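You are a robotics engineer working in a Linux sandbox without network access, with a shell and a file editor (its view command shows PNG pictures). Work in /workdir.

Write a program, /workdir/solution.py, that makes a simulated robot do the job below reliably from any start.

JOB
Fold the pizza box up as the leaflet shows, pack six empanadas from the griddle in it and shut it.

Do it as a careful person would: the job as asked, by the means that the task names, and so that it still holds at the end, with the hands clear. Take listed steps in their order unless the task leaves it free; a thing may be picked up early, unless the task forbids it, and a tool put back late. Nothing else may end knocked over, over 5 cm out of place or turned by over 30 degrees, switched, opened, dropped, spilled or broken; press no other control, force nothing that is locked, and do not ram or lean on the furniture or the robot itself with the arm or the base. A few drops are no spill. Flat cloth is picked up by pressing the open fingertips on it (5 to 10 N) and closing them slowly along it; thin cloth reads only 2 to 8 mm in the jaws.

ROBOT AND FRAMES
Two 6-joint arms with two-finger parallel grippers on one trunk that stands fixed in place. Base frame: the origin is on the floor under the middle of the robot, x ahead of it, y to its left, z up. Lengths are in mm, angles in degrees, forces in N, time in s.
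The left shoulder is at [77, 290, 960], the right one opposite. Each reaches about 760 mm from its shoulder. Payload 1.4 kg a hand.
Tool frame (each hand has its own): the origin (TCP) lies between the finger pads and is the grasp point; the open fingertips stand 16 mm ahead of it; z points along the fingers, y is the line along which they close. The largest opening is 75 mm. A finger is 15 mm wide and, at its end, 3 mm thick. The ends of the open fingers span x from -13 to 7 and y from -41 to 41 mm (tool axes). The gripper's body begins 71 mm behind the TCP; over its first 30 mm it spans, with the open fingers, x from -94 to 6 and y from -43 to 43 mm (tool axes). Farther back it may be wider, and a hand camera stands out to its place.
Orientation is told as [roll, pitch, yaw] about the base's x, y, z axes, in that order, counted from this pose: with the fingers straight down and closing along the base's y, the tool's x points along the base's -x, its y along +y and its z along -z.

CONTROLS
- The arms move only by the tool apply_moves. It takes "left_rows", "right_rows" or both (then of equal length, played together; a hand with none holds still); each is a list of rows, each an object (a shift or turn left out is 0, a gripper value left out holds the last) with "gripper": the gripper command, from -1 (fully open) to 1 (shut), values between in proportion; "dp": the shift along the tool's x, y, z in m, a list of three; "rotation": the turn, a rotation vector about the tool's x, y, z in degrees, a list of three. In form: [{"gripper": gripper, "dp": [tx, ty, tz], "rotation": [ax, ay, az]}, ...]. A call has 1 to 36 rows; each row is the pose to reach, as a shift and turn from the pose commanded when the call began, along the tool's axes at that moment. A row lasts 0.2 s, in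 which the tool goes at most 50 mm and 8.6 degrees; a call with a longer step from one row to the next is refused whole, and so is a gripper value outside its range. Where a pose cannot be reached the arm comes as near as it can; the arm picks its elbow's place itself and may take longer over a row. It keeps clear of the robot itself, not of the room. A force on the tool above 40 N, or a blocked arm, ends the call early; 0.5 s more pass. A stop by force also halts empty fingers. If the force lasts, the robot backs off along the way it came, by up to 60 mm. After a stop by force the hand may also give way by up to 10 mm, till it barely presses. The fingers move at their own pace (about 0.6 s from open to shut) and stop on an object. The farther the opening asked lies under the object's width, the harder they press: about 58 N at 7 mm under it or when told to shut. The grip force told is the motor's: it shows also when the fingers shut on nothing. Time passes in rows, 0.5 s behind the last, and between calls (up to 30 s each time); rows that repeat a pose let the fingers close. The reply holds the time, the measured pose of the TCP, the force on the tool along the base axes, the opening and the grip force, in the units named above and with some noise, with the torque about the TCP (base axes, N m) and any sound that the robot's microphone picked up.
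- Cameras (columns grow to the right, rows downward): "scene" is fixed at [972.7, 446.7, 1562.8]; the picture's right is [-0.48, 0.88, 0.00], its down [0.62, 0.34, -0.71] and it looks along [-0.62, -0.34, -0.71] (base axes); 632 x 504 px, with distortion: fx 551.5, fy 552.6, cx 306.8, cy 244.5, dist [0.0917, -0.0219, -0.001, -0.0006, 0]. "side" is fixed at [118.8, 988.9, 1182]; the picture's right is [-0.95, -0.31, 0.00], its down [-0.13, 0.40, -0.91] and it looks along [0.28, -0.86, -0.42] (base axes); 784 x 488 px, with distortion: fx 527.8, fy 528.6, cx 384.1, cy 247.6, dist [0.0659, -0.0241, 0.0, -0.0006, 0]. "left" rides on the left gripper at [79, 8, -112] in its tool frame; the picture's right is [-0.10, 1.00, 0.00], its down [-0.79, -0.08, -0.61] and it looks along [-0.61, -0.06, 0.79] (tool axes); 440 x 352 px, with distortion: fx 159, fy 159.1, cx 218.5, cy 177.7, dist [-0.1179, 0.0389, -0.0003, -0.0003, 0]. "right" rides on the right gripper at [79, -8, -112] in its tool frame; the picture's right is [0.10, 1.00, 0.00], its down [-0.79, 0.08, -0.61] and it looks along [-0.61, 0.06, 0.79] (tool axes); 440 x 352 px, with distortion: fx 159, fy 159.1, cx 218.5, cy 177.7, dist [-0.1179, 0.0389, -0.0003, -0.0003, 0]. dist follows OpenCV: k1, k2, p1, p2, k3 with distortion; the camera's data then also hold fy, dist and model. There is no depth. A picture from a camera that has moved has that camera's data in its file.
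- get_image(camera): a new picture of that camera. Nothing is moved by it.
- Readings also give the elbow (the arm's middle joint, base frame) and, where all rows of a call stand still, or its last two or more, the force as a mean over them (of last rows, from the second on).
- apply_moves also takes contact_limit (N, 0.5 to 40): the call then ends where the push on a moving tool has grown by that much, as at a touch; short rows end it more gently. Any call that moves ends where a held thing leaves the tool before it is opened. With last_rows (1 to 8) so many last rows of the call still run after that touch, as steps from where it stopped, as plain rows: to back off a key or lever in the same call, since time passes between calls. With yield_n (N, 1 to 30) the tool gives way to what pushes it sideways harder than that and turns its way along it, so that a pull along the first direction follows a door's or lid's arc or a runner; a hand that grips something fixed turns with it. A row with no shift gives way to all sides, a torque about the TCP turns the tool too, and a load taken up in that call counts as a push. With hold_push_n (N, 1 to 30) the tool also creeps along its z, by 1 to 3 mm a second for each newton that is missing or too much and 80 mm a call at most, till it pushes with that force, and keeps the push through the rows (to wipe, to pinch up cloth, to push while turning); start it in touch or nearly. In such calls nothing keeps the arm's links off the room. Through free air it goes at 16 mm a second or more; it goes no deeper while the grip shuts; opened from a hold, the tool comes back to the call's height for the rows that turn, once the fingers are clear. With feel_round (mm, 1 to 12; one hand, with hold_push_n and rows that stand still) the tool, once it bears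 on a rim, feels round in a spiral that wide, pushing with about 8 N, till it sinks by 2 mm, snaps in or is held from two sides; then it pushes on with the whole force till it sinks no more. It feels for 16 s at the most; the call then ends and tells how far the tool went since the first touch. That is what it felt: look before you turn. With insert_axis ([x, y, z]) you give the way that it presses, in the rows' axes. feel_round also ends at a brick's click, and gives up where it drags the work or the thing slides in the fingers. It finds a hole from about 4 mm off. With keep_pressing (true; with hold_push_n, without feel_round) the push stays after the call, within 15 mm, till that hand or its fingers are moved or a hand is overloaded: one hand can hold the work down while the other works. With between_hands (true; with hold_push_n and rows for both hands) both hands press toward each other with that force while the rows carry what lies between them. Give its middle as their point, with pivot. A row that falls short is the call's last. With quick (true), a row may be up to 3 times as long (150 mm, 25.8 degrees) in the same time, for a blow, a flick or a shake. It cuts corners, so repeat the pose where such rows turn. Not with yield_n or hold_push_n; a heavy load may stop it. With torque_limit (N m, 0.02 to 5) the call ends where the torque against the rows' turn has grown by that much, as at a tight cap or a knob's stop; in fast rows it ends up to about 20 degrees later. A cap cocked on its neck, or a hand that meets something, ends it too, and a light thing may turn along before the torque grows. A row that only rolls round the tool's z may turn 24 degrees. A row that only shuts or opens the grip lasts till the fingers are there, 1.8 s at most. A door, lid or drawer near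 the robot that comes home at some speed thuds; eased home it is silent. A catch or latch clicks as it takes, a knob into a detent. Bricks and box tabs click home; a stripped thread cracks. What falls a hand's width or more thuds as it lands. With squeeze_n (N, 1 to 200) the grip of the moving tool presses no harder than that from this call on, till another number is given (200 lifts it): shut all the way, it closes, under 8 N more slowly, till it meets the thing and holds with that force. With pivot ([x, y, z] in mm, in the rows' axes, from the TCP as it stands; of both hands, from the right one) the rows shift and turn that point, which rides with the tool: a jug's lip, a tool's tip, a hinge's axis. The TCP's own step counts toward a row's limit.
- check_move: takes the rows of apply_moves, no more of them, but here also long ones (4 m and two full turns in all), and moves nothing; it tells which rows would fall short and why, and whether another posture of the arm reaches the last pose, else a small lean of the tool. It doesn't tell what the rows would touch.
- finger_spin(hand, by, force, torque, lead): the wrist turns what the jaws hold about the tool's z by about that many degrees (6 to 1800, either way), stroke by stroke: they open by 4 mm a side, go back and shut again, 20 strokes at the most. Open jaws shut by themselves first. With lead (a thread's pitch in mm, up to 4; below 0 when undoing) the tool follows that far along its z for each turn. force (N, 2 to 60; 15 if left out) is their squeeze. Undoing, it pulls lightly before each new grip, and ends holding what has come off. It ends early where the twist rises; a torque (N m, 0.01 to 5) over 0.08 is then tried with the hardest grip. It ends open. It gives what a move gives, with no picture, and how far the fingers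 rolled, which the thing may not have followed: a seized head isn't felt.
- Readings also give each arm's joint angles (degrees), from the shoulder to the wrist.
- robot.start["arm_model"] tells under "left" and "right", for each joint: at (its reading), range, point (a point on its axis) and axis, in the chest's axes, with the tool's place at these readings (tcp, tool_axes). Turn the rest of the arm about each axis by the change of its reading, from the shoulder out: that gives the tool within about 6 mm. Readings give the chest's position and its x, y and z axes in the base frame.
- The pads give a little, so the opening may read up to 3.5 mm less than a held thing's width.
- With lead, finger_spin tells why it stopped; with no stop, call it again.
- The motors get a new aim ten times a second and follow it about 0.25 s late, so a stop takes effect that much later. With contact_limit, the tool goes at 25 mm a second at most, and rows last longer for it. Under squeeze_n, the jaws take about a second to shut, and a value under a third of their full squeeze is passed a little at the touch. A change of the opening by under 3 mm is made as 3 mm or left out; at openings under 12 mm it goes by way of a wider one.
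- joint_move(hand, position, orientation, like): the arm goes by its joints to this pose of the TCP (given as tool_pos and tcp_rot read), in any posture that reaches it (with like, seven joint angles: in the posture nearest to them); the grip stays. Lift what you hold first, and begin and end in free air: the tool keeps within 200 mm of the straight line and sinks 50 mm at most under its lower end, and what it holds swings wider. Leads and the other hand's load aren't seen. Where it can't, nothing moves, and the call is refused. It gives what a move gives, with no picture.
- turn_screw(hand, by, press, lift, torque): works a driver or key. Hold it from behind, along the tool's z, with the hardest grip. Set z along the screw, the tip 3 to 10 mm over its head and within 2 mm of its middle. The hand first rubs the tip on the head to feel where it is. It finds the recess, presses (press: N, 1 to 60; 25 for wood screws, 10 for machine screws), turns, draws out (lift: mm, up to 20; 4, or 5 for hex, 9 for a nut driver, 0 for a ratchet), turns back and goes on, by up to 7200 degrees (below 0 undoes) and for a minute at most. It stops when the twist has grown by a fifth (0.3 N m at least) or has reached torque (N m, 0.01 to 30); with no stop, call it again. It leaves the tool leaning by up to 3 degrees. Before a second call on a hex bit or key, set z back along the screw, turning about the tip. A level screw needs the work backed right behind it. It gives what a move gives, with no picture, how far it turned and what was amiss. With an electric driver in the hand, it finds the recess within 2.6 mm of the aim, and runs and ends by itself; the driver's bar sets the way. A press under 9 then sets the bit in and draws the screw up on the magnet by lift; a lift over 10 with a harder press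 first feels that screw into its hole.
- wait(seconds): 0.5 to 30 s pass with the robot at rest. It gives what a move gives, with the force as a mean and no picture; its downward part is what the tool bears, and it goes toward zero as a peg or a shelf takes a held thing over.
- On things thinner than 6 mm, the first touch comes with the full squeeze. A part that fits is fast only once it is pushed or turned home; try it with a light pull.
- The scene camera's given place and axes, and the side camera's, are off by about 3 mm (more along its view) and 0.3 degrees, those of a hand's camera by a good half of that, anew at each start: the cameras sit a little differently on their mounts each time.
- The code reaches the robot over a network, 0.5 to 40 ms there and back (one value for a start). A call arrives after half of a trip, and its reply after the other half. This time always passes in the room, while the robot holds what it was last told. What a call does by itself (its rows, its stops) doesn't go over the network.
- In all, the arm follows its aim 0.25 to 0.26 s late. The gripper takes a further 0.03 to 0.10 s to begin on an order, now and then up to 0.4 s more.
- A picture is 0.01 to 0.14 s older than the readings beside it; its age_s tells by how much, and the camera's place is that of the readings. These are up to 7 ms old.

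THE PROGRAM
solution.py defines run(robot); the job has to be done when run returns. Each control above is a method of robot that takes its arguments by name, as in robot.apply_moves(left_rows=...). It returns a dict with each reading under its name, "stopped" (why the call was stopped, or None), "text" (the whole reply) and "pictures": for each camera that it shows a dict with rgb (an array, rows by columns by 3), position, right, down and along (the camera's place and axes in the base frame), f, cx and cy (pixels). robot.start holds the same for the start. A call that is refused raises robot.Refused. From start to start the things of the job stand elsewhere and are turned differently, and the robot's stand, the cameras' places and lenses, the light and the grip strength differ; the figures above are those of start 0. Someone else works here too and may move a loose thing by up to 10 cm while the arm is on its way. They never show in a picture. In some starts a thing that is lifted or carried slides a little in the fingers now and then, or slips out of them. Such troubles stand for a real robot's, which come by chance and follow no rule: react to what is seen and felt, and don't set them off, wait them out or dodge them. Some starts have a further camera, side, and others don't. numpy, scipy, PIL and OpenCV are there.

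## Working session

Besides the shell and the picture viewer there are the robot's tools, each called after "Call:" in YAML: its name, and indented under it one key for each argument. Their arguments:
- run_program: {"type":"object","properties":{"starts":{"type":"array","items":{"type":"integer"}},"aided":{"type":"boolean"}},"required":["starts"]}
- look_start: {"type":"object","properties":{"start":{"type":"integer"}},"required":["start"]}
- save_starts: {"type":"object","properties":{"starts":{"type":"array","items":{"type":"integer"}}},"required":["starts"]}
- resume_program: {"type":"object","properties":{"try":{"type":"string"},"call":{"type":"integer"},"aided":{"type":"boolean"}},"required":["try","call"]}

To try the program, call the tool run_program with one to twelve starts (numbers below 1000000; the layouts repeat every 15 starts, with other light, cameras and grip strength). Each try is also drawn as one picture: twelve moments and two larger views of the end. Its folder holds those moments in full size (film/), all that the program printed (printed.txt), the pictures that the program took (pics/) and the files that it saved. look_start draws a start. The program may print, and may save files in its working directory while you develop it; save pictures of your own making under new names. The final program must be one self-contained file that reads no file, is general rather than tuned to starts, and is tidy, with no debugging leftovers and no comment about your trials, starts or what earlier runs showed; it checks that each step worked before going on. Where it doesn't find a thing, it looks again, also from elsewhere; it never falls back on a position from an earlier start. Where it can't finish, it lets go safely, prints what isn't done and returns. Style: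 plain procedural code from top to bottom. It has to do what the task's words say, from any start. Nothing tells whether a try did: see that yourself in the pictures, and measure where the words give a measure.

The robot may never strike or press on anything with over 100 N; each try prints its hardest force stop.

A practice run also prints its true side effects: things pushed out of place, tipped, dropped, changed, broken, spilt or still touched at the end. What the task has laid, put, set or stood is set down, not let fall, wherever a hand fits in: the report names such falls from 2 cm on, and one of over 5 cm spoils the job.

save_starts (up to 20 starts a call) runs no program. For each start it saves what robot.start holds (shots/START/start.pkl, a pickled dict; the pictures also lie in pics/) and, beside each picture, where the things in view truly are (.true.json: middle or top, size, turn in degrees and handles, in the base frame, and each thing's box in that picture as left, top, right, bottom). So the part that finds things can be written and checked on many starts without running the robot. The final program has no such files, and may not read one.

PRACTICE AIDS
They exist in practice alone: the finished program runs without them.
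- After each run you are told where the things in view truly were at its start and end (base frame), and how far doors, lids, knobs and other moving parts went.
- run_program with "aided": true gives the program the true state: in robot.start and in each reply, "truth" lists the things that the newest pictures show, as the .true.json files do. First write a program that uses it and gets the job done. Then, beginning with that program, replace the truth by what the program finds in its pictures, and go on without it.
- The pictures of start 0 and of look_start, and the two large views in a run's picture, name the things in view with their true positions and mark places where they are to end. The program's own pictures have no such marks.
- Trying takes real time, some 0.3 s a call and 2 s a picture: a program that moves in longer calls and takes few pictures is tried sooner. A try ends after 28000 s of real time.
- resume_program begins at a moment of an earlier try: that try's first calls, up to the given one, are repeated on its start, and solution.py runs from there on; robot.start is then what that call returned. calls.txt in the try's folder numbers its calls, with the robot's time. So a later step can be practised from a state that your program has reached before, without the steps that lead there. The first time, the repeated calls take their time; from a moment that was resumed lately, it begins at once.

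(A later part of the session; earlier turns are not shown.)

Call:
run_program:
  starts: [0,1,2,5,6,13]
  aided: true

```text
start 0: the program ran to its end; ended at 556 s after 297 calls; force stops 1, the hardest at 40 N; side effects: none; picture: runs/098_start0/film.png
truly, at the start (base frame, mm): pizza box middle [303.0, 180.0, 741.0], turned -2.0 degrees; empanada middle [557.0, -196.0, 757.0], turned -5.0 degrees; pizza box inside top [303.0, 182.0, 743.0], turned -2.0 degrees; empanada middle [454.0, -190.0, 757.0], turned 3.0 degrees; empanada middle [352.0, -185.0, 757.0], turned -8.0 degrees; empanada middle [356.0, -107.0, 757.0], turned 1.0 degrees; empanada middle [459.0, -112.0, 757.0], turned -6.0 degrees; empanada middle [562.0, -118.0, 757.0], turned 2.0 degrees; sponge middle [210.0, -540.0, 836.0], turned 0.0 degrees; pizza box front wall middle [299.0, 53.0, 741.0], turned to -0.0 degrees (shut 90.0, open 0.0); pizza box wall top middle [298.0, 24.0, 741.0], turned to -0.0 degrees (shut 90.0, open 0.0); pastry ball middle [280.0, -670.0, 836.0], turned 41.0 degrees; pastry ball middle [210.0, -670.0, 836.0], turned 83.0 degrees; pizza box right side middle [430.0, 176.0, 741.0], turned to 0.0 degrees (shut 90.0, open 0.0); pizza box inner wall middle [297.0, -5.0, 741.0], turned to 0.0 degrees (shut 90.0, open 0.0); pizza box right front ear middle [426.0, 49.0, 741.0], turned to -0.0 degrees (shut 90.0, open 0.0)
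truly, at the end (base frame, mm): pizza box middle [387.0, 303.0, 742.0], turned 1.0 degrees; empanada middle [557.0, -196.0, 757.0], turned -5.0 degrees; pizza box inside top [386.0, 304.0, 743.0], turned 1.0 degrees; empanada middle [454.0, -190.0, 757.0], turned 3.0 degrees; empanada middle [352.0, -185.0, 757.0], turned -8.0 degrees; empanada middle [356.0, -107.0, 757.0], turned 1.0 degrees; empanada middle [459.0, -112.0, 757.0], turned -6.0 degrees; empanada middle [562.0, -118.0, 757.0], turned 2.0 degrees; pizza box right back ear middle [460.0, 403.0, 770.0], turned to 88.7 degrees (shut 90.0, open 0.0); pizza box back wall middle [384.0, 430.0, 742.0], turned to -0.0 degrees (shut 90.0, open 0.0); pizza box left back ear middle [307.0, 396.0, 771.0], turned to 94.8 degrees (shut 90.0, open 0.0); pizza box right side middle [491.0, 305.0, 767.0], turned to 83.3 degrees (shut 90.0, open 0.0); pizza box lid middle [381.0, 552.0, 741.0], turned to 0.0 degrees (shut 90.0, open 0.0); griddle middle [457.0, -153.0, 745.0], turned -93.0 degrees; pizza box right lid wing middle [498.0, 558.0, 742.0], turned to 0.8 degrees (shut 90.0, open 0.0); pizza box left side middle [281.0, 300.0, 767.0], turned to 80.7 degrees (shut 90.0, open 0.0)
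truly, parts that move: pizza box front wall turns from 90 (shut) to 0 (open) degrees: -0 at the start, -0 to 91.2 on the way, 13.3 at the end; pizza box wall top turns from 90 (shut) to 0 (open) degrees: -0 at the start, -0 to 66.4 on the way, 19.9 at the end; pizza box right side turns from 90 (shut) to 0 (open) degrees: 0 at the start, 0 to 140.3 on the way, 83.3 at the end; pizza box inner wall turns from 90 (shut) to 0 (open) degrees: 0 at the start, 0 to 122.6 on the way, 66.9 at the end; pizza box right front ear turns from 90 (shut) to 0 (open) degrees: -0 at the start, -8.9 to 156.5 on the way, 88.6 at the end; pizza box left side turns from 90 (shut) to 0 (open) degrees: 0 at the start, 0 to 136.3 on the way, 80.7 at the end; pizza box back wall turns from 90 (shut) to 0 (open) degrees: -0 at the start, -2.9 to 0.4 on the way, -0 at the end; pizza box right back ear turns from 90 (shut) to 0 (open) degrees: 0 at the start, -9.2 to 156.8 on the way, 88.7 at the end
FAILED out of reach of the right arm

start 1: the program ran to its end; ended at 413 s after 250 calls; force stops 3, the hardest at 40 N; side effects: none; picture: runs/098_start1/film.png
truly, at the start (base frame, mm): pizza box middle [460.0, 87.0, 741.0], turned 2.0 degrees; empanada middle [479.0, -252.0, 757.0], turned -151.0 degrees; pizza box inside top [460.0, 88.0, 743.0], turned 2.0 degrees; empanada middle [510.0, -324.0, 757.0], turned -160.0 degrees; empanada middle [384.0, -292.0, 757.0], turned -159.0 degrees; empanada middle [415.0, -364.0, 757.0], turned -152.0 degrees; empanada middle [574.0, -211.0, 757.0], turned -162.0 degrees; empanada middle [605.0, -283.0, 757.0], turned -153.0 degrees; sponge middle [310.0, -640.0, 836.0], turned 0.0 degrees; kitchen scale middle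 [70.0, -700.0, 829.0], turned 180.0 degrees; pastry ball middle [310.0, -770.0, 836.0], turned 83.0 degrees; pizza box left front ear middle [336.0, -44.0, 741.0], turned to -0.0 degrees (shut 90.0, open 0.0); pizza box left side middle [333.0, 83.0, 741.0], turned to 0.0 degrees (shut 90.0, open 0.0); pestle middle [190.0, -850.0, 890.0], turned 0.0 degrees; pastry ball middle [380.0, -770.0, 836.0], turned 41.0 degrees; pizza box front wall middle [463.0, -40.0, 741.0], turned to -0.0 degrees (shut 90.0, open 0.0)
truly, at the end (base frame, mm): pizza box middle [372.0, 204.0, 741.0], turned 3.0 degrees; empanada middle [479.0, -252.0, 757.0], turned -151.0 degrees; pizza box inside top [372.0, 206.0, 743.0], turned 3.0 degrees; empanada middle [510.0, -324.0, 757.0], turned -160.0 degrees; empanada middle [384.0, -292.0, 757.0], turned -159.0 degrees; empanada middle [415.0, -364.0, 757.0], turned -152.0 degrees; empanada middle [574.0, -211.0, 757.0], turned -162.0 degrees; empanada middle [605.0, -283.0, 757.0], turned -153.0 degrees; pizza box right side middle [478.0, 209.0, 767.0], turned to 80.3 degrees (shut 90.0, open 0.0); pizza box right back ear middle [472.0, 336.0, 767.0], turned to -1.0 degrees (shut 90.0, open 0.0); pizza box back wall middle [366.0, 332.0, 741.0], turned to 0.0 degrees (shut 90.0, open 0.0); pizza box right front ear middle [484.0, 82.0, 767.0], turned to -1.0 degrees (shut 90.0, open 0.0); pizza box front wall middle [378.0, 77.0, 742.0], turned to 0.1 degrees (shut 90.0, open 0.0); pizza box left side middle [265.0, 199.0, 767.0], turned to 77.4 degrees (shut 90.0, open 0.0); pizza box left back ear middle [259.0, 326.0, 766.0], turned to -1.0 degrees (shut 90.0, open 0.0); pizza box right lid wing middle [477.0, 462.0, 742.0],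 turned to 0.8 degrees (shut 90.0, open 0.0)
truly, parts that move: pizza box left front ear turns from 90 (shut) to 0 (open) degrees: -0 at the start, -1.1 to -0 on the way, -1.1 at the end; pizza box left side turns from 90 (shut) to 0 (open) degrees: 0 at the start, 0 to 134.8 on the way, 77.4 at the end; pizza box front wall turns from 90 (shut) to 0 (open) degrees: -0 at the start, -0 to 0.2 on the way, 0.1 at the end; pizza box wall top turns from 90 (shut) to 0 (open) degrees: -0 at the start, -0 to -0 on the way, 0 at the end; pizza box inner wall turns from 90 (shut) to 0 (open) degrees: 0 at the start, 0 to 0 on the way, 0 at the end; pizza box left back ear turns from 90 (shut) to 0 (open) degrees: 0 at the start, -1.1 to 0 on the way, -1 at the end; pizza box back wall turns from 90 (shut) to 0 (open) degrees: -0 at the start, -0 to 0.4 on the way, 0 at the end; pizza box right side turns from 90 (shut) to 0 (open) degrees: 0 at the start, 0 to 135.8 on the way, 80.3 at the end
FAILED the right side does not stay up

start 2: the program ran to its end; ended at 513 s after 271 calls; force stops 2, the hardest at 40 N; side effects: wj box roll is still touched; wj box inner is still touched; picture: runs/098_start2/film.png
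truly, at the start (base frame, mm): pizza box middle [396.0, 88.0, 741.0], turned 26.0 degrees; empanada middle [447.0, -205.0, 757.0], turned 10.0 degrees; pizza box inside top [395.0, 90.0, 743.0], turned 26.0 degrees; empanada middle [454.0, -283.0, 757.0], turned 3.0 degrees; empanada middle [242.0, -224.0, 757.0], turned 9.0 degrees; empanada middle [345.0, -214.0, 757.0], turned 2.0 degrees; empanada middle [351.0, -292.0, 757.0], turned 11.0 degrees; empanada middle [249.0, -301.0, 757.0], turned 0.0 degrees; pizza box left side middle [282.0, 31.0, 741.0], turned to 0.0 degrees (shut 90.0, open 0.0); griddle middle [348.0, -255.0, 745.0], turned -85.0 degrees; pizza box left front ear middle [339.0, -83.0, 741.0], turned to -0.0 degrees (shut 90.0, open 0.0); pizza box left back ear middle [226.0, 145.0, 741.0], turned to 0.0 degrees (shut 90.0, open 0.0); pizza box front wall middle [453.0, -26.0, 741.0], turned to -0.0 degrees (shut 90.0, open 0.0); pizza box wall top middle [465.0, -52.0, 741.0], turned to -0.0 degrees (shut 90.0, open 0.0); pizza box back wall middle [339.0, 202.0, 741.0], turned to -0.0 degrees (shut 90.0, open 0.0); pizza box inner wall middle [478.0, -77.0, 741.0], turned to 0.0 degrees (shut 90.0, open 0.0)
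truly, at the end (base frame, mm): pizza box middle [398.0, 236.0, 742.0], turned 5.0 degrees; empanada middle [447.0, -205.0, 757.0], turned 10.0 degrees; pizza box inside top [398.0, 238.0, 743.0], turned 5.0 degrees; empanada middle [454.0, -283.0, 757.0], turned 3.0 degrees; empanada middle [242.0, -224.0, 757.0], turned 9.0 degrees; empanada middle [345.0, -214.0, 757.0], turned 2.0 degrees; empanada middle [351.0, -292.0, 757.0], turned 11.0 degrees; empanada middle [249.0, -301.0, 757.0], turned 0.0 degrees; pizza box inner wall middle [413.0, 81.0, 769.0], turned to 73.8 degrees (shut 90.0, open 0.0); pizza box wall top middle [413.0, 81.0, 743.0], turned to 23.2 degrees (shut 90.0, open 0.0); pizza box front wall middle [410.0, 109.0, 742.0], turned to -0.0 degrees (shut 90.0, open 0.0); pizza box left front ear middle [331.0, 125.0, 771.0], turned to 78.2 degrees (shut 90.0, open 0.0); pizza box right front ear middle [483.0, 145.0, 771.0], turned to 88.5 degrees (shut 90.0, open 0.0); pizza box right back ear middle [465.0, 340.0, 771.0], turned to 92.0 degrees (shut 90.0, open 0.0); pizza box back wall middle [387.0, 363.0, 742.0], turned to -0.1 degrees (shut 90.0, open 0.0); pizza box left back ear middle [312.0, 324.0, 771.0], turned to 95.3 degrees (shut 90.0, open 0.0)
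truly, parts that move: pizza box left side turns from 90 (shut) to 0 (open) degrees: 0 at the start, 0 to 136.6 on the way, 80.7 at the end; pizza box left front ear turns from 90 (shut) to 0 (open) degrees: -0 at the start, -3.1 to 154.9 on the way, 78.2 at the end; pizza box left back ear turns from 90 (shut) to 0 (open) degrees: 0 at the start, -3.2 to 168 on the way, 95.3 at the end; pizza box front wall turns from 90 (shut) to 0 (open) degrees: -0 at the start, -0 to 91 on the way, -0 at the end; pizza box wall top turns from 90 (shut) to 0 (open) degrees: -0 at the start, -0 to 97.1 on the way, 23.2 at the end; pizza box back wall turns from 90 (shut) to 0 (open) degrees: -0 at the start, -2.9 to 0.5 on the way, -0.1 at the end; pizza box inner wall turns from 90 (shut) to 0 (open) degrees: 0 at the start, 0 to 111.2 on the way, 73.8 at the end; pizza box right side turns from 90 (shut) to 0 (open) degrees: 0 at the start, 0 to 139 on the way, 82.8 at the end
FAILED stopped in row 4 (right hand): the force on the tool passed its limit at 40 N (the readings are from

start 5: the program ran to its end; ended at 455 s after 243 calls; force stops 0; side effects: none; picture: runs/098_start5/film.png
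truly, at the start (base frame, mm): pizza box middle [398.0, 165.0, 741.0], turned -4.0 degrees; empanada middle [352.0, -120.0, 757.0], turned 154.0 degrees; pizza box inside top [398.0, 167.0, 743.0], turned -4.0 degrees; empanada middle [507.0, -276.0, 757.0], turned 160.0 degrees; empanada middle [446.0, -163.0, 757.0], turned 162.0 degrees; empanada middle [539.0, -205.0, 757.0], turned 151.0 degrees; empanada middle [413.0, -234.0, 757.0], turned 153.0 degrees; empanada middle [320.0, -191.0, 757.0], turned 161.0 degrees; pizza box left front ear middle [261.0, 48.0, 741.0], turned to -0.0 degrees (shut 90.0, open 0.0); pizza box front wall middle [388.0, 38.0, 741.0], turned to -0.0 degrees (shut 90.0, open 0.0); pizza box left side middle [271.0, 175.0, 741.0], turned to 0.0 degrees (shut 90.0, open 0.0); pizza box wall top middle [385.0, 9.0, 741.0], turned to -0.0 degrees (shut 90.0, open 0.0); pizza box inner wall middle [383.0, -19.0, 741.0], turned to -0.0 degrees (shut 90.0, open 0.0); griddle middle [430.0, -197.0, 745.0], turned 66.0 degrees; pizza box right front ear middle [514.0, 28.0, 741.0], turned to -0.0 degrees (shut 90.0, open 0.0); pizza box left back ear middle [281.0, 301.0, 741.0], turned to 0.0 degrees (shut 90.0, open 0.0)
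truly, at the end (base frame, mm): pizza box middle [391.0, 279.0, 742.0], turned 2.0 degrees; empanada middle [352.0, -120.0, 757.0], turned 154.0 degrees; pizza box inside top [391.0, 281.0, 743.0], turned 2.0 degrees; empanada middle [507.0, -276.0, 757.0], turned 160.0 degrees; empanada middle [446.0, -163.0, 757.0], turned 162.0 degrees; empanada middle [539.0, -205.0, 757.0], turned 151.0 degrees; empanada middle [413.0, -234.0, 757.0], turned 153.0 degrees; empanada middle [320.0, -191.0, 757.0], turned 161.0 degrees; pizza box right back ear middle [465.0, 381.0, 771.0], turned to 87.9 degrees (shut 90.0, open 0.0); pizza box back wall middle [386.0, 406.0, 742.0], turned to -0.0 degrees (shut 90.0, open 0.0); pizza box left back ear middle [310.0, 371.0, 771.0], turned to 95.9 degrees (shut 90.0, open 0.0); pizza box right side middle [497.0, 283.0, 767.0], turned to 80.3 degrees (shut 90.0, open 0.0); griddle middle [430.0, -197.0, 745.0], turned 66.0 degrees; pizza box lid middle [381.0, 528.0, 741.0], turned to 0.0 degrees (shut 90.0, open 0.0); pizza box right lid wing middle [498.0, 536.0, 742.0], turned to 0.7 degrees (shut 90.0, open 0.0); pizza box left side middle [286.0, 275.0, 767.0], turned to 80.5 degrees (shut 90.0, open 0.0)
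truly, parts that move: pizza box left front ear turns from 90 (shut) to 0 (open) degrees: -0 at the start, -3.5 to 152 on the way, 76.4 at the end; pizza box front wall turns from 90 (shut) to 0 (open) degrees: -0 at the start, -0.1 to 91 on the way, 14.8 at the end; pizza box left side turns from 90 (shut) to 0 (open) degrees: 0 at the start, 0 to 137.1 on the way, 80.5 at the end; pizza box wall top turns from 90 (shut) to 0 (open) degrees: -0 at the start, -0 to 97.5 on the way, 51 at the end; pizza box inner wall turns from 90 (shut) to 0 (open) degrees: -0 at the start, -0 to 110.4 on the way, 56.1 at the end; pizza box right front ear turns from 90 (shut) to 0 (open) degrees: -0 at the start, -3 to 155.6 on the way, 78.1 at the end; pizza box left back ear turns from 90 (shut) to 0 (open) degrees: 0 at the start, -3.5 to 168.6 on the way, 95.9 at the end; pizza box right side turns from 90 (shut) to 0 (open) degrees: 0 at the start, 0 to 136.5 on the way, 80.3 at the end
FAILED out of reach of the right arm

start 6: the program ran to its end; ended at 487 s after 254 calls; force stops 1, the hardest at 40 N; side effects: wj box right side is still touched; picture: runs/098_start6/film.png
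truly, at the start (base frame, mm): pizza box middle [408.0, 156.0, 741.0], turned 8.0 degrees; empanada middle [358.0, -203.0, 757.0], turned -6.0 degrees; pizza box inside top [408.0, 158.0, 743.0], turned 8.0 degrees; empanada middle [460.0, -205.0, 757.0], turned 5.0 degrees; empanada middle [359.0, -125.0, 757.0], turned 3.0 degrees; empanada middle [563.0, -207.0, 757.0], turned -3.0 degrees; empanada middle [462.0, -127.0, 757.0], turned -4.0 degrees; empanada middle [565.0, -129.0, 757.0], turned 4.0 degrees; pizza box left side middle [283.0, 138.0, 741.0], turned to 0.0 degrees (shut 90.0, open 0.0); pizza box left front ear middle [301.0, 12.0, 741.0], turned to -0.0 degrees (shut 90.0, open 0.0); pizza box front wall middle [427.0, 30.0, 741.0], turned to -0.0 degrees (shut 90.0, open 0.0); pizza box wall top middle [431.0, 2.0, 741.0], turned to -0.0 degrees (shut 90.0, open 0.0); pizza box inner wall middle [435.0, -27.0, 741.0], turned to 0.0 degrees (shut 90.0, open 0.0); pizza box left back ear middle [265.0, 263.0, 741.0], turned to 0.0 degrees (shut 90.0, open 0.0); pizza box back wall middle [390.0, 282.0, 741.0], turned to -0.0 degrees (shut 90.0, open 0.0); griddle middle [461.0, -168.0, 745.0], turned -91.0 degrees
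truly, at the end (base frame, mm): pizza box middle [394.0, 206.0, 742.0], turned 7.0 degrees; empanada middle [358.0, -203.0, 757.0], turned -6.0 degrees; pizza box inside top [394.0, 208.0, 743.0], turned 7.0 degrees; empanada middle [460.0, -205.0, 757.0], turned 5.0 degrees; empanada middle [359.0, -125.0, 757.0], turned 3.0 degrees; empanada middle [563.0, -207.0, 757.0], turned -3.0 degrees; empanada middle [462.0, -127.0, 757.0], turned -4.0 degrees; empanada middle [565.0, -129.0, 757.0], turned 4.0 degrees; pizza box right back ear middle [455.0, 311.0, 767.0], turned to 92.1 degrees (shut 90.0, open 0.0); pizza box inner wall middle [415.0, 24.0, 759.0], turned to 0.4 degrees (shut 90.0, open 0.0); pizza box wall top middle [412.0, 52.0, 752.0], turned to 0.7 degrees (shut 90.0, open 0.0); pizza box right side middle [494.0, 217.0, 767.0], turned to 90.6 degrees (shut 90.0, open 0.0); pizza box front wall middle [408.0, 80.0, 747.0], turned to 11.6 degrees (shut 90.0, open 0.0); pizza box back wall middle [379.0, 332.0, 742.0], turned to -0.2 degrees (shut 90.0, open 0.0); pizza box left front ear middle [329.0, 98.0, 771.0], turned to 86.5 degrees (shut 90.0, open 0.0); pizza box right front ear middle [477.0, 114.0, 767.0], turned to 85.2 degrees (shut 90.0, open 0.0)
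truly, parts that move: pizza box left side turns from 90 (shut) to 0 (open) degrees: 0 at the start, 0 to 137.1 on the way, 81.4 at the end; pizza box left front ear turns from 90 (shut) to 0 (open) degrees: -0 at the start, -3.9 to 152.9 on the way, 86.5 at the end; pizza box front wall turns from 90 (shut) to 0 (open) degrees: -0 at the start, -0.1 to 26.7 on the way, 11.6 at the end; pizza box wall top turns from 90 (shut) to 0 (open) degrees: -0 at the start, -0 to 0.7 on the way, 0.7 at the end; pizza box inner wall turns from 90 (shut) to 0 (open) degrees: 0 at the start, 0 to 0.4 on the way, 0.4 at the end; pizza box left back ear turns from 90 (shut) to 0 (open) degrees: 0 at the start, -4 to 168.4 on the way, 96.6 at the end; pizza box back wall turns from 90 (shut) to 0 (open) degrees: -0 at the start, -2.9 to 0.3 on the way, -0.2 at the end; pizza box right side turns from 90 (shut) to 0 (open) degrees: 0 at the start, 0 to 135.5 on the way, 90.6 at the end
FAILED stopped in row 9 (right hand): the force on the tool passed its limit at 40 N (the readings are from

start 13: the program ran to its end; ended at 356 s after 196 calls; force stops 0; side effects: wj box front is still touched; picture: runs/098_start13/film.png
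truly, at the start (base frame, mm): pizza box middle [534.0, 131.0, 741.0], turned 20.0 degrees; empanada middle [402.0, -288.0, 757.0], turned -3.0 degrees; pizza box inside top [533.0, 133.0, 743.0], turned 20.0 degrees; empanada middle [505.0, -285.0, 757.0], turned 7.0 degrees; empanada middle [503.0, -207.0, 757.0], turned -2.0 degrees; empanada middle [606.0, -205.0, 757.0], turned 6.0 degrees; empanada middle [608.0, -283.0, 757.0], turned -1.0 degrees; empanada middle [400.0, -210.0, 757.0], turned 6.0 degrees; pizza box left side middle [414.0, 87.0, 741.0], turned to 0.0 degrees (shut 90.0, open 0.0); griddle middle [504.0, -248.0, 745.0], turned -88.0 degrees; pizza box left back ear middle [370.0, 205.0, 741.0], turned to 0.0 degrees (shut 90.0, open 0.0); pizza box left front ear middle [459.0, -33.0, 741.0], turned to -0.0 degrees (shut 90.0, open 0.0); pizza box left lid wing middle [336.0, 327.0, 741.0], turned to 0.0 degrees (shut 90.0, open 0.0); pizza box back wall middle [489.0, 250.0, 741.0], turned to -0.0 degrees (shut 90.0, open 0.0); pizza box front wall middle [578.0, 12.0, 741.0], turned to -0.0 degrees (shut 90.0, open 0.0); pizza box wall top middle [588.0, -15.0, 741.0], turned to -0.0 degrees (shut 90.0, open 0.0)
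truly, at the end (base frame, mm): pizza box middle [386.0, 205.0, 741.0], turned 5.0 degrees; empanada middle [402.0, -288.0, 757.0], turned -3.0 degrees; pizza box inside top [386.0, 207.0, 743.0], turned 5.0 degrees; empanada middle [505.0, -285.0, 757.0], turned 7.0 degrees; empanada middle [503.0, -207.0, 757.0], turned -2.0 degrees; empanada middle [606.0, -205.0, 757.0], turned 6.0 degrees; empanada middle [608.0, -283.0, 757.0], turned -1.0 degrees; empanada middle [400.0, -210.0, 757.0], turned 6.0 degrees; pizza box wall top middle [400.0, 50.0, 742.0], turned to 0.8 degrees (shut 90.0, open 0.0); pizza box front wall middle [397.0, 78.0, 741.0], turned to -0.0 degrees (shut 90.0, open 0.0); pizza box inner wall middle [402.0, 21.0, 742.0], turned to 0.0 degrees (shut 90.0, open 0.0); pizza box right back ear middle [461.0, 307.0, 776.0], turned to 96.2 degrees (shut 90.0, open 0.0); pizza box left front ear middle [291.0, 69.0, 766.0], turned to -0.8 degrees (shut 90.0, open 0.0); pizza box right front ear middle [508.0, 88.0, 765.0], turned to -1.3 degrees (shut 90.0, open 0.0); pizza box back wall middle [374.0, 332.0, 741.0], turned to -0.0 degrees (shut 90.0, open 0.0); pizza box right lid wing middle [480.0, 467.0, 742.0], turned to 0.5 degrees (shut 90.0, open 0.0)
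truly, parts that move: pizza box left side turns from 90 (shut) to 0 (open) degrees: 0 at the start, 0 to 137.3 on the way, 79.4 at the end; pizza box left back ear turns from 90 (shut) to 0 (open) degrees: 0 at the start, -4.2 to 0 on the way, -0.9 at the end; pizza box left front ear turns from 90 (shut) to 0 (open) degrees: -0 at the start, -4.1 to -0 on the way, -0.8 at the end; pizza box left lid wing turns from 90 (shut) to 0 (open) degrees: 0 at the start, 0 to 0 on the way, 0 at the end; pizza box back wall turns from 90 (shut) to 0 (open) degrees: -0 at the start, -0.8 to 0.1 on the way, -0 at the end; pizza box front wall turns from 90 (shut) to 0 (open) degrees: -0 at the start, -0 to 0.2 on the way, -0 at the end; pizza box wall top turns from 90 (shut) to 0 (open) degrees: -0 at the start, -0 to 0.8 on the way, 0.8 at the end; pizza box inner wall turns from 90 (shut) to 0 (open) degrees: -0 at the start, -0 to -0 on the way, 0 at the end
FAILED the right back ear does not stay in
```

```bash
cd /workdir; ./sm 098_start6 '^(>>|==|!!|MARK)' 150; grep -v '^\.' runs/098_start6/log.txt | tail -22 | cut -c1-330
```

```text
#### 098_start6
>> find_blank t0/10 box 404,159,8 err [-4.  3.  0.]  box=(408,156,741,8,0)
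MARK find_blank 0
>> calibrate t42/56 box 406,159,8 err [-2.  3.  0.]  
MARK survey 27
>> look t48/63 box 406,158,8 err [-2.  2.  0.]  
== crack right side 
>> look t64/87 box 406,159,8 err [-2.  4.  0.]  
== crack right side 
>> look t82/113 box 407,158,8 err [-2.  3.  0.]  
== crack right side 
>> look t99/141 box 407,159,8 err [-1.  5.  0.]  
== raise_flap [389. 207.   4.] 0 0 right side 
>> look t114/168 box 368,168,5 err [-1.  3.  0.]  
== raise_flap [389. 207.   4.] 48 7 right side 
>> look t141/219 box 383,204,4 err [-2.  4. -0.]  
== squeeze 160 right side 
!! squeeze stopped in row 17 (left hand): the arm was blocked (hand on something outside); the commanded pose i
== back_off left 
>> look t157/239 box 349,202,3 err [-2.  3.  0.]  
== bring_to [414. 207.   0.] 
== shove 1 [414. 207.   0.] 
>> look t172/259 box 405,205,1 err [-2.  4.  1.]  
>> look t175/265 box 405,204,0 err [-2.  3.  0.]  
== crack left side 
>> look t191/288 box 404,204,1 err [-2.  4.  1.]  
== raise_flap [414. 207.   0.] 0 0 left side 
>> look t204/307 box 438,207,1 err [-3.  4. -0.]  
== raise_flap [414. 207.   0.] 48 7 left side 
>> look t230/348 box 418,208,0 err [-3.  3.  0.]  
== squeeze 160 left side 
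>> look t251/381 box 418,209,0 err [-3.  4.  0.]  
MARK fold_sides 141
== bring_to [393. 207.   6.] 
== shove 1 [393. 207.   6.] 
>> look t267/405 box 400,207,5 err [-3.  3. -0.]  
== shove 1 [393. 207.   6.] 
>> look t281/426 box 394,207,5 err [-3.  3.  0.]  
>> calibrate t310/465 box 394,207,5 err [-3.  3.  0.]  
MARK to_work_place 176
== fold_ear left 1 1 158 90 
>> look t314/470 box 394,207,5 err [-3.  3.  0.]  
== hold right 0 -140 28 45 20 
== sweep_ear left 1 1 158 
>> look t333/508 box 390,208,7 err [-3.  3. -0.]  
== sweep_ear left 1 1 164 
>> look t346/535 box 390,209,7 err [-3.  4. -0.]  
== fold_ear left -1 1 158 90 
>> look t352/545 box 392,210,7 err [-1.  5.  0.]  
== hold right 0 -140 28 45 20 
== sweep_ear left -1 1 158 
>> look t371/580 box 389,209,6 err [-4.  4. -1.]  
== fold_ear left 1 -1 148 84 
>> look t384/596 box 390,209,7 err [-3.  4. -0.]  
== hold right -66 -188 25 90 14 
== sweep_ear left 1 -1 148 
>> look t402/634 box 390,212,7 err [-3.  6. -0.]  
== fold_ear right -1 -1 148 84 
>> look t413/649 box 391,209,7 err [-2.  3. -0.]  
== hold left 10 55 12 0 20 75 
== sweep_ear right -1 -1 148 
>> look t432/683 box 389,210,7 err [-4.  4.  0.] RBE 95(92) 
MARK fold_ears 234
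== crease_front 
>> look t442/696 box 391,212,7 err [-2.  6. -0.]  
== hold right -10 -127 36 50 16 
== nudge_left_side 
>> look t482/779 box 388,207,6 err [-5.  3. -1.] LS 76(81) RS 85(91) LFE 83(87) FW -1(11) 
== roll_front 
!! roll_front stopped in row 9 (right hand): the force on the tool passed its limit at 40 N (the readings are from
!!!! stopped in row 9 (right hand): the force on the tool passed its limit at 40 N (the readings are from after the stop); the commanded pose is now t
>> END t487/793 box 388,207,6 err [-6.  1. -1.] LS 76(81) RS 85(91) FW -1(12) 
231 fold_ear/sweep_ear:1072 r[-87,-133,99] F[5,3,3] w0/42 LFE=87
>> look t432/683 box 389,210,7 err [-4.  4.  0.] RBE 95(92) 
234 fold_ears/fold_ear:1083 l[10,19,96][10,94,93] F[-1,1,0] w75/0 box=(393,206,742,7,0)
MARK fold_ears 234
== crease_front 
>> look t442/696 box 391,212,7 err [-2.  6. -0.]  
== hold right -10 -127 36 50 16 
240 crease_front/hold:1048 r[-13,-126,4] F[1,-1,-16] w0/41 box=(393,207,742,7,0) RFE=85
== nudge_left_side 
242 crease_front/nudge_left_side:1145 l[-131,63,98] F[-3,-3,2] w0/44 LS=81
245 fold_front/crease_front:1160 l[102,73,18] F[-11,2,1] w2/25 box=(394,207,742,7,0) RS=91
246 fold_front/crease_front:1163 l[96,51,97] F[13,-11,8] w3/28 box=(391,198,788,8,27) FW=26 BW=-3 RFE=86
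247 fold_front/crease_front:1164 FW=27 RFE=87
248 fold_front/crease_front:1166 l[96,71,52] F[-6,1,0] w2/25 box=(390,207,761,8,11) FW=11 RFE=85
249 fold_front/crease_front:1167 r[-13,-125,87] F[-2,-4,3] w0/42 box=(392,206,760,7,10)
250 fold_front/crease_front:1168 l[99,69,17] F[-4,0,-19] w2/58 box=(393,204,741,7,0) BW=0
>> look t482/779 box 388,207,6 err [-5.  3. -1.] LS 76(81) RS 85(91) LFE 83(87) FW -1(11) 
== roll_front 
254 fold_front/roll_front:1180 r[-8,-207,11] F[6,8,-6] w0/0 box=(394,206,742,7,0) LFE=86 FW=12 WT=1 stopped in row 9 (right hand): the force on the tool passed its limit at 40 N (the readings are from after the stop); the commanded pose is now the me
!! roll_front stopped in row 9 (right hand): the force on the tool passed its limit at 40 N (the readings are from
!!!! stopped in row 9 (right hand): the force on the tool passed its limit at 40 N (the readings are from after the stop); the commanded pose is now the measured one
>> END t487/793 box 388,207,6 err [-6.  1. -1.] LS 76(81) RS 85(91) FW -1(12) 
```

```bash
cd /workdir; for s in 0 5 2; do echo "### $s"; sed -n '/MARK to_work_place/,$p' runs/098_start$s/log.txt | grep -v '^\.' | grep -v '^== hold' | cut -c1-175 | sed 's/fold_front\///; s/fold_ear\///' | awk '/MARK fold_ears/{f=1} f||/^(>>|==|!!)/' ; done
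```

```text
### 0
== fold_ear left 1 1 158 90 
>> look t315/471 box 383,219,2 err [-3. -1. -1.]  
== sweep_ear left 1 1 158 
>> look t333/507 box 385,219,2 err [-1. -1. -1.]  
== sweep_ear left 1 1 164 
>> look t347/535 box 385,220,2 err [-1. -0. -1.]  
== fold_ear left -1 1 158 90 
>> look t353/544 box 384,220,3 err [-2. -0. -0.]  
== sweep_ear left -1 1 158 
>> look t372/579 box 382,218,2 err [-4. -2. -1.]  
== fold_ear left 1 -1 148 84 
>> look t384/594 box 383,219,2 err [-3. -1. -1.]  
== sweep_ear left 1 -1 148 
>> look t402/630 box 383,221,3 err [-3.  1. -0.]  
== fold_ear right -1 -1 148 84 
>> look t414/644 box 384,219,2 err [-2. -1. -1.]  
== sweep_ear right -1 -1 148 
>> look t432/679 box 384,219,2 err [-2. -2. -1.]  
MARK fold_ears 239
== crease_front 
>> look t443/691 box 385,222,3 err [-1.  1. -0.]  
245 crease_front/hold:1048 r[-14,-128,3] F[-1,-1,-16] w0/41 box=(386,222,742,3,0)
== nudge_left_side 
247 crease_front/nudge_left_side:1145 l[-134,60,99] F[-1,-1,1] w0/39 box=(386,222,741,3,0) LS=81
250 crease_front:1160 l[100,73,20] F[-2,-1,0] w2/25 box=(387,222,742,3,0) RS=90
251 crease_front:1163 l[96,47,100] F[2,-3,5] w3/26 box=(385,212,789,4,28) FW=28 RS=92 BW=-3
252 crease_front:1164 
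253 crease_front:1166 l[97,68,55] F[-4,0,-1] w2/25 box=(384,221,762,4,12) FW=12
254 crease_front:1167 r[-14,-129,85] F[3,3,4] w0/42 box=(386,220,762,3,11)
255 crease_front:1168 l[97,67,16] F[-3,-1,-19] w2/58 box=(386,215,741,3,0) RS=90 BW=0
>> look t483/772 box 382,213,3 err [-4. -2. -0.] LS 72(81) 
== roll_front 
259 roll_front:1180 r[-13,-202,13] F[4,4,0] w0/41 
260 roll_front:1181 r[-9,-167,68] F[4,5,4] w0/41 box=(386,215,742,3,0) FW=38 WT=8 IW=7
261 roll_front:1185 r[-10,-146,83] F[2,5,6] w0/41 FW=56 IW=6
262 roll_front:1185 r[-12,-127,92] F[3,7,3] w0/41 box=(386,216,741,3,0) FW=69 WT=7
263 roll_front:1185 r[-14,-106,90][-14,-96,101] F[6,7,-1] w15/0 FW=90 RFE=90 LFE=90
264 roll_front:1185 r[-14,-109,67][-14,-88,88] F[7,11,-4] w30/0 FW=91 WT=15 IW=12 RFE=95 LFE=92
265 roll_front:1185 r[-15,-105,50][-14,-73,77] F[5,9,-4] w42/0 box=(385,216,741,3,0) WT=41 RFE=104 LFE=96
266 roll_front:1185 r[-14,-106,39][-14,-67,67] F[5,9,-7] w48/1 WT=58 IW=16 RFE=108 LFE=99
267 roll_front:1185 r[-15,-107,34][-14,-65,57] F[9,12,-10] w48/0 WT=61 IW=32 RFE=107
== lock_front 
268 lock_front:1194 r[-14,-98,32][-14,-50,33] F[9,20,-4] w48/0 WT=66 IW=58 RFE=94 LS=87 LFE=94
269 lock_front:1195 r[-17,-101,11][-17,-59,9] F[2,8,-8] w42/2 box=(386,217,742,3,0) FW=89 WT=51 IW=84 RFE=90 LS=85 LFE=91 stopped in row 5 (right hand): the held th
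270 lock_front:1195 l[100,76,16] F[-2,-1,-19] w2/58 r[-17,-101,12][-17,-58,10] F[-1,3,-8] w43/4 box=(385,217,743,3,1) FW=88 RS=91 LFE=90
271 lock_front:1197 r[-16,-102,8][-16,-68,7] F[-5,-4,-14] w33/12 box=(385,217,741,3,0) FW=89 WT=37 RS=90 IW=111 LS=86
272 lock_front:1200 r[-10,-100,15][-10,-92,15] F[-6,-11,-4] w8/56 box=(386,218,745,3,2) FW=91 WT=57 RS=92 IW=123
273 lock_front:1203 r[-1,-116,121][-1,-82,121] F[6,8,-5] w34/0 box=(387,217,741,3,0) FW=52 WT=34 RS=90 IW=67 RFE=89 LFE=87
275 fold_front:1230 l[79,72,101][119,73,101] F[0,-1,3] w40/0 box=(387,217,742,3,0) RS=84
>> look t520/866 box 385,215,3 err [-2. -2. -0.] FW 90(52) WT 80(34) IW 100(67) 
== seat_tabs 55 
280 seat_tabs:1212 r[-1,-110,25][-1,-80,25] F[-12,-20,-5] w30/0 box=(392,248,742,4,0) FW=0 WT=44 IW=96 LS=82 LFE=78
281 seat_tabs:1214 r[-4,-110,20][-5,-86,19] F[-11,-19,-15] w24/11 box=(392,251,742,3,0) WT=33 IW=105
282 seat_tabs:1214 r[-8,-112,16][-8,-90,15] F[-7,-11,-22] w23/20 WT=21 IW=116
283 seat_tabs:1214 r[-9,-124,10] F[-4,-4,-21] w2/58 box=(390,251,742,3,0) WT=14 IW=82 stopped in row 4 (right hand): the held thing left the tool; the commanded pos
284 seat_tabs:1214 l[12,128,137][52,127,137] F[-1,0,0] w40/0 r[-10,-122,9] F[-3,-2,-21] w2/58 box=(390,252,742,3,0) IW=81
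285 seat_tabs:1215 r[7,-91,154][7,-61,158] F[57,93,23] w30/0 box=(393,281,742,3,0) FW=19 WT=19 IW=67
288 seat_tabs:1219 l[57,-97,57] F[-1,1,-2] w0/44 
289 seat_tabs:1220 l[2,-77,0] F[2,-2,-5] w0/44 box=(386,302,742,1,0) FW=12 WT=20 RS=83
290 seat_tabs:1221 l[54,-95,108] F[-3,1,0] w0/44 box=(387,303,742,1,0) FW=13
>> look t550/908 box 385,303,1 err [-2. -0.  0.] FW 96(13) WT 79(20) IW 100(67) 
== seat_tabs -40 
!! seat_tabs out of reach of the right arm
!!!! out of reach of the right arm
>> END t556/912 box 385,303,1 err [-2. -0.  0.] FW 96(13) WT 79(20) IW 100(67) 
### 5
== fold_ear left 1 1 158 90 
>> look t231/350 box 397,206,4 err [1. 0. 0.]  
== sweep_ear left 1 1 158 
>> look t250/386 box 398,208,4 err [2. 2. 0.]  
== fold_ear left -1 1 158 90 
>> look t256/395 box 398,210,4 err [2. 4. 0.]  
== sweep_ear left -1 1 158 
>> look t274/430 box 396,207,4 err [ 0.  1. -0.]  
== fold_ear left 1 -1 148 84 
>> look t286/446 box 396,207,4 err [0. 1. 0.]  
== sweep_ear left 1 -1 148 
>> look t305/483 box 396,209,5 err [-0.  3.  1.]  
== fold_ear right -1 -1 148 84 
>> look t316/496 box 399,208,4 err [3. 1. 0.]  
== sweep_ear right -1 -1 148 
>> look t333/530 box 397,209,4 err [1. 2. 0.] RS 76(72) 
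MARK fold_ears 185
== crease_front 
>> look t344/544 box 398,210,4 err [2. 3. 0.]  
191 crease_front/hold:1048 r[-12,-127,4] F[0,-1,-16] w0/39 
== nudge_left_side 
193 crease_front/nudge_left_side:1145 l[-135,62,96] F[9,-4,5] w0/41 box=(396,207,741,4,0) LS=81
196 crease_front:1160 l[100,69,20] F[-3,2,0] w2/28 box=(397,207,742,4,0) RS=91
197 crease_front:1163 l[96,46,97] F[2,-3,6] w3/27 box=(395,198,788,5,27) FW=26 WT=1 RFE=88 RS=92 BW=-3
198 crease_front:1164 box=(395,198,787,5,27) FW=27
199 crease_front:1166 l[96,66,53] F[-14,6,-1] w2/26 box=(394,207,761,5,11) FW=11 RS=91
200 crease_front:1167 r[-11,-127,86] F[2,2,4] w0/39 box=(396,206,760,5,10)
201 crease_front:1168 l[98,65,18] F[-9,3,-20] w2/54 box=(397,202,741,4,0) RS=90 BW=0
>> look t383/635 box 400,204,4 err [3. 2. 0.] LS 74(81) RS 86(90) LFE 83(86) RBE 85(88) 
== roll_front 
205 roll_front:1180 r[-11,-204,8] F[5,5,-1] w0/38 
206 roll_front:1181 r[-8,-169,70] F[6,6,2] w0/39 box=(397,202,742,4,0) FW=40 WT=8 IW=7 RS=91
207 roll_front:1185 r[-9,-147,86] F[6,7,3] w0/38 FW=56 RS=90
208 roll_front:1185 r[-10,-126,96] F[7,9,1] w0/39 box=(397,202,741,4,0) FW=70 WT=7 IW=6 RFE=89
209 roll_front:1185 r[-12,-105,90][-13,-95,100] F[7,8,-1] w15/0 LFE=90 FW=90 RFE=90
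210 roll_front:1185 r[-12,-108,67][-12,-87,88] F[5,9,-4] w30/0 LFE=92 FW=91 WT=15 IW=12 RFE=94
211 roll_front:1185 r[-12,-104,53][-12,-73,80] F[8,11,-6] w42/1 box=(397,203,741,4,0) LFE=95 WT=36 IW=13 RFE=101
212 roll_front:1185 r[-12,-104,42][-11,-65,70] F[9,10,-7] w48/1 LFE=98 WT=51 IW=18 RFE=102
213 roll_front:1185 r[-12,-104,33][-11,-62,56] F[6,7,-9] w48/0 LFE=99 WT=71 IW=20 RFE=100
== lock_front 
214 lock_front:1194 r[-11,-99,41][-11,-51,42] F[7,15,-7] w48/0 LFE=97 WT=72 IW=41 RFE=97
215 lock_front:1195 r[-13,-101,15][-13,-60,13] F[-10,-8,-10] w40/3 box=(397,203,742,4,0) LFE=92 FW=90 LS=90 WT=97 IW=44 RFE=92 stopped in row 6 (right hand): the he
216 lock_front:1195 l[96,73,17] F[9,-1,-19] w2/54 r[-13,-100,14][-13,-60,13] F[0,6,-9] w41/4 box=(397,203,741,4,0) RS=91
217 lock_front:1197 r[-13,-101,13][-12,-70,11] F[-24,-30,-17] w31/2 box=(396,203,741,4,0) LFE=91 WT=98 IW=57 RFE=91 stopped in row 2 (right hand): the held thing le
218 lock_front:1197 l[96,72,17] F[6,0,-19] w2/53 r[-13,-101,8][-13,-70,6] F[4,10,-13] w31/2 LFE=90
219 lock_front:1200 r[-9,-99,14][-9,-91,14] F[-3,-3,-3] w8/54 box=(397,204,744,4,1) WT=70 IW=110 RFE=90 RS=92 BW=1
220 lock_front:1203 r[2,-119,126][2,-84,126] F[-25,-34,-20] w35/0 box=(398,203,741,5,0) LFE=86 FW=52 WT=55 IW=57 RFE=89 RS=91 BW=0
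222 fold_front:1230 l[79,72,103][119,72,103] F[-6,1,1] w40/0 box=(398,203,742,5,0) WT=54 RS=82
>> look t420/737 box 400,203,5 err [ 2. -0. -0.] LS 83(90) LFE 90(86) FW 90(52) WT 80(54) IW 100(57) 
== seat_tabs 55 
227 seat_tabs:1212 r[-5,-111,22][-4,-81,21] F[-11,-16,-3] w31/0 box=(401,238,742,5,0) LFE=76 FW=1 WT=63 IW=67 RFE=78
228 seat_tabs:1214 r[-16,-112,6] F[-6,-9,-12] w4/36 box=(399,244,742,4,0) FW=0 WT=65 IW=31
229 seat_tabs:1214 r[-17,-113,5][-17,-109,5] F[-9,-12,-20] w4/23 WT=64 IW=33
230 seat_tabs:1214 r[-17,-113,5] F[-13,-18,-20] w4/54 IW=32
231 seat_tabs:1215 r[-11,-113,93][-11,-83,93] F[-13,-19,-3] w30/0 box=(400,252,742,4,0) FW=13 WT=51 IW=45
234 seat_tabs:1219 l[58,-99,56] F[-13,10,-3] w0/41 FW=14 WT=52 IW=47
235 seat_tabs:1220 l[11,-86,1] F[-10,8,-7] w0/41 box=(391,279,742,2,0) FW=13 LS=80 WT=51 IW=56
236 seat_tabs:1221 l[55,-98,107] F[-11,9,-2] w0/41 FW=15
>> look t449/791 box 393,279,2 err [ 2. -0.  0.] FW 83(15) WT 76(51) IW 100(56) 
== seat_tabs -40 
!! seat_tabs out of reach of the right arm
!!!! out of reach of the right arm
>> END t455/796 box 393,279,2 err [ 2. -0.  0.] FW 83(15) WT 76(51) IW 100(56) 
### 2
== fold_ear left 1 1 158 90 
>> look t273/410 box 393,208,5 err [-3. -0. -0.]  
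== sweep_ear left 1 1 158 
>> look t291/447 box 393,207,5 err [-2. -1. -0.]  
== sweep_ear left 1 1 164 
>> look t304/478 box 393,207,5 err [-2. -1. -0.]  
== sweep_ear left 1 1 170 
>> look t318/509 box 389,208,6 err [-3. -1. -0.]  
== sweep_ear left 1 1 170 
>> look t330/536 box 391,208,5 err [-2.  0. -1.]  
== fold_ear left -1 1 158 90 
>> look t337/546 box 391,210,6 err [-2.  2. -0.]  
== sweep_ear left -1 1 158 
>> look t355/580 box 390,209,5 err [-3.  1. -1.]  
== fold_ear left 1 -1 148 84 
>> look t368/597 box 389,208,5 err [-4.  0. -1.]  
== sweep_ear left 1 -1 148 
>> look t386/635 box 389,209,6 err [-4.  1.  1.]  
== fold_ear right -1 -1 148 84 
>> look t397/651 box 391,207,5 err [-2. -1.  0.]  
== sweep_ear right -1 -1 148 
>> look t415/687 box 389,209,5 err [-3. -0.  0.]  
MARK fold_ears 227
== crease_front 
>> look t425/699 box 390,211,5 err [-2.  2.  0.]  
233 crease_front/hold:1048 r[-14,-128,3] F[1,1,-16] w0/39 box=(392,209,742,6,0)
== nudge_left_side 
235 crease_front/nudge_left_side:1145 l[-133,62,97] F[-2,-3,4] w0/38 box=(393,209,742,5,0) LS=81
238 crease_front:1160 l[100,74,21] F[2,-2,0] w2/24 RS=91
239 crease_front:1163 l[97,48,99] F[13,-11,7] w3/27 box=(392,199,787,6,27) FW=27 BW=-3 RS=92
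240 crease_front:1164 
241 crease_front:1166 l[97,69,53] F[6,-3,0] w2/24 box=(391,208,761,6,11) FW=11
242 crease_front:1167 r[-13,-127,85] F[0,-1,3] w0/38 box=(391,207,760,6,11)
243 crease_front:1168 l[97,68,15] F[0,-1,-18] w2/57 box=(392,203,741,6,0) BW=0 RS=90
>> look t464/784 box 387,201,5 err [-5. -2. -1.] LS 75(81) RS 87(91) 
== roll_front 
247 roll_front:1180 r[-15,-201,10] F[5,3,2] w0/38 
248 roll_front:1181 r[-12,-167,67] F[3,5,5] w0/38 box=(392,203,742,6,0) FW=39 WT=8 IW=7
249 roll_front:1185 r[-13,-146,82] F[2,5,6] w0/38 FW=55
250 roll_front:1185 r[-14,-126,91] F[7,7,4] w0/38 box=(391,203,741,5,0) FW=70 WT=7 IW=6
251 roll_front:1185 r[-14,-106,90][-14,-96,100] F[8,8,0] w15/0 LFE=89 FW=89 RFE=90
252 roll_front:1185 r[-13,-109,68][-13,-87,89] F[10,12,-3] w30/0 LFE=92 FW=91 WT=14 IW=11 RFE=93
253 roll_front:1185 r[-15,-103,51][-14,-72,79] F[8,11,-3] w42/0 box=(390,204,741,5,0) LFE=95 WT=36 IW=13 RS=90 RFE=101
254 roll_front:1185 r[-14,-104,41][-13,-65,69] F[10,11,-6] w48/1 LFE=98 WT=53 IW=16 RFE=102
255 roll_front:1185 r[-14,-104,33][-13,-62,56] F[10,10,-8] w48/1 LFE=99 WT=72 IW=18 RFE=100
== lock_front 
256 lock_front:1194 r[-14,-98,36][-15,-50,38] F[23,36,-3] w48/0 LS=90 LFE=96 WT=83 IW=34 RFE=96
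257 lock_front:1195 r[-20,-99,8][-21,-56,6] F[10,19,-7] w42/2 LFE=91 FW=89 WT=97 IW=41 RFE=90
258 lock_front:1197 r[-19,-103,9][-19,-71,8] F[3,7,-15] w32/0 box=(390,205,742,5,0) LFE=90 WT=91 IW=68 stopped in row 4 (right hand): the held thing left the tool; 
259 lock_front:1197 l[99,79,15] F[2,-1,-18] w2/57 r[-18,-100,8][-18,-68,7] F[5,11,-14] w32/2 box=(391,205,741,5,0) LS=89 IW=63
260 lock_front:1200 r[-12,-99,13][-12,-91,13] F[1,3,-3] w8/57 box=(392,206,743,5,1) FW=90 WT=69 IW=111 RS=91
261 lock_front:1203 r[1,-118,124][2,-83,124] F[5,6,-6] w34/0 box=(393,204,741,6,0) LFE=87 FW=52 WT=51 IW=59 RFE=89
263 fold_front:1230 l[79,72,100][119,72,100] F[-4,0,3] w40/0 box=(393,204,742,6,0) RS=83
>> look t500/879 box 390,204,6 err [-3. -0. -0.] FW 90(52) WT 80(51) IW 100(59) 
== seat_tabs 55 
268 seat_tabs:1212 r[0,-112,25][0,-81,25] F[-6,-8,-3] w30/1 box=(399,235,742,6,0) LFE=78 FW=0 WT=64 IW=74
269 seat_tabs:1214 r[-3,-111,20][-3,-85,20] F[-8,-11,-14] w26/11 box=(399,236,742,6,0) WT=59 IW=83
270 seat_tabs:1214 r[-4,-114,18][-4,-90,17] F[-6,-8,-22] w24/20 WT=45 IW=96
271 seat_tabs:1214 r[-8,-127,10] F[-10,-12,-21] w2/57 box=(398,236,742,5,0) LBE=95 WT=23 IW=74 RFE=88 stopped in row 4 (right hand): the force on the tool passed it
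!! seat_tabs stopped in row 4 (right hand): the force on the tool passed its limit at 40 N (the readings are from
!!!! stopped in row 4 (right hand): the force on the tool passed its limit at 40 N (the readings are from after the stop); the commanded pose is now the measured one
>> END t513/897 box 390,204,6 err [ -8. -32.   1.] LFE 90(78) FW 90(0) WT 80(23) IW 100(74) 
```

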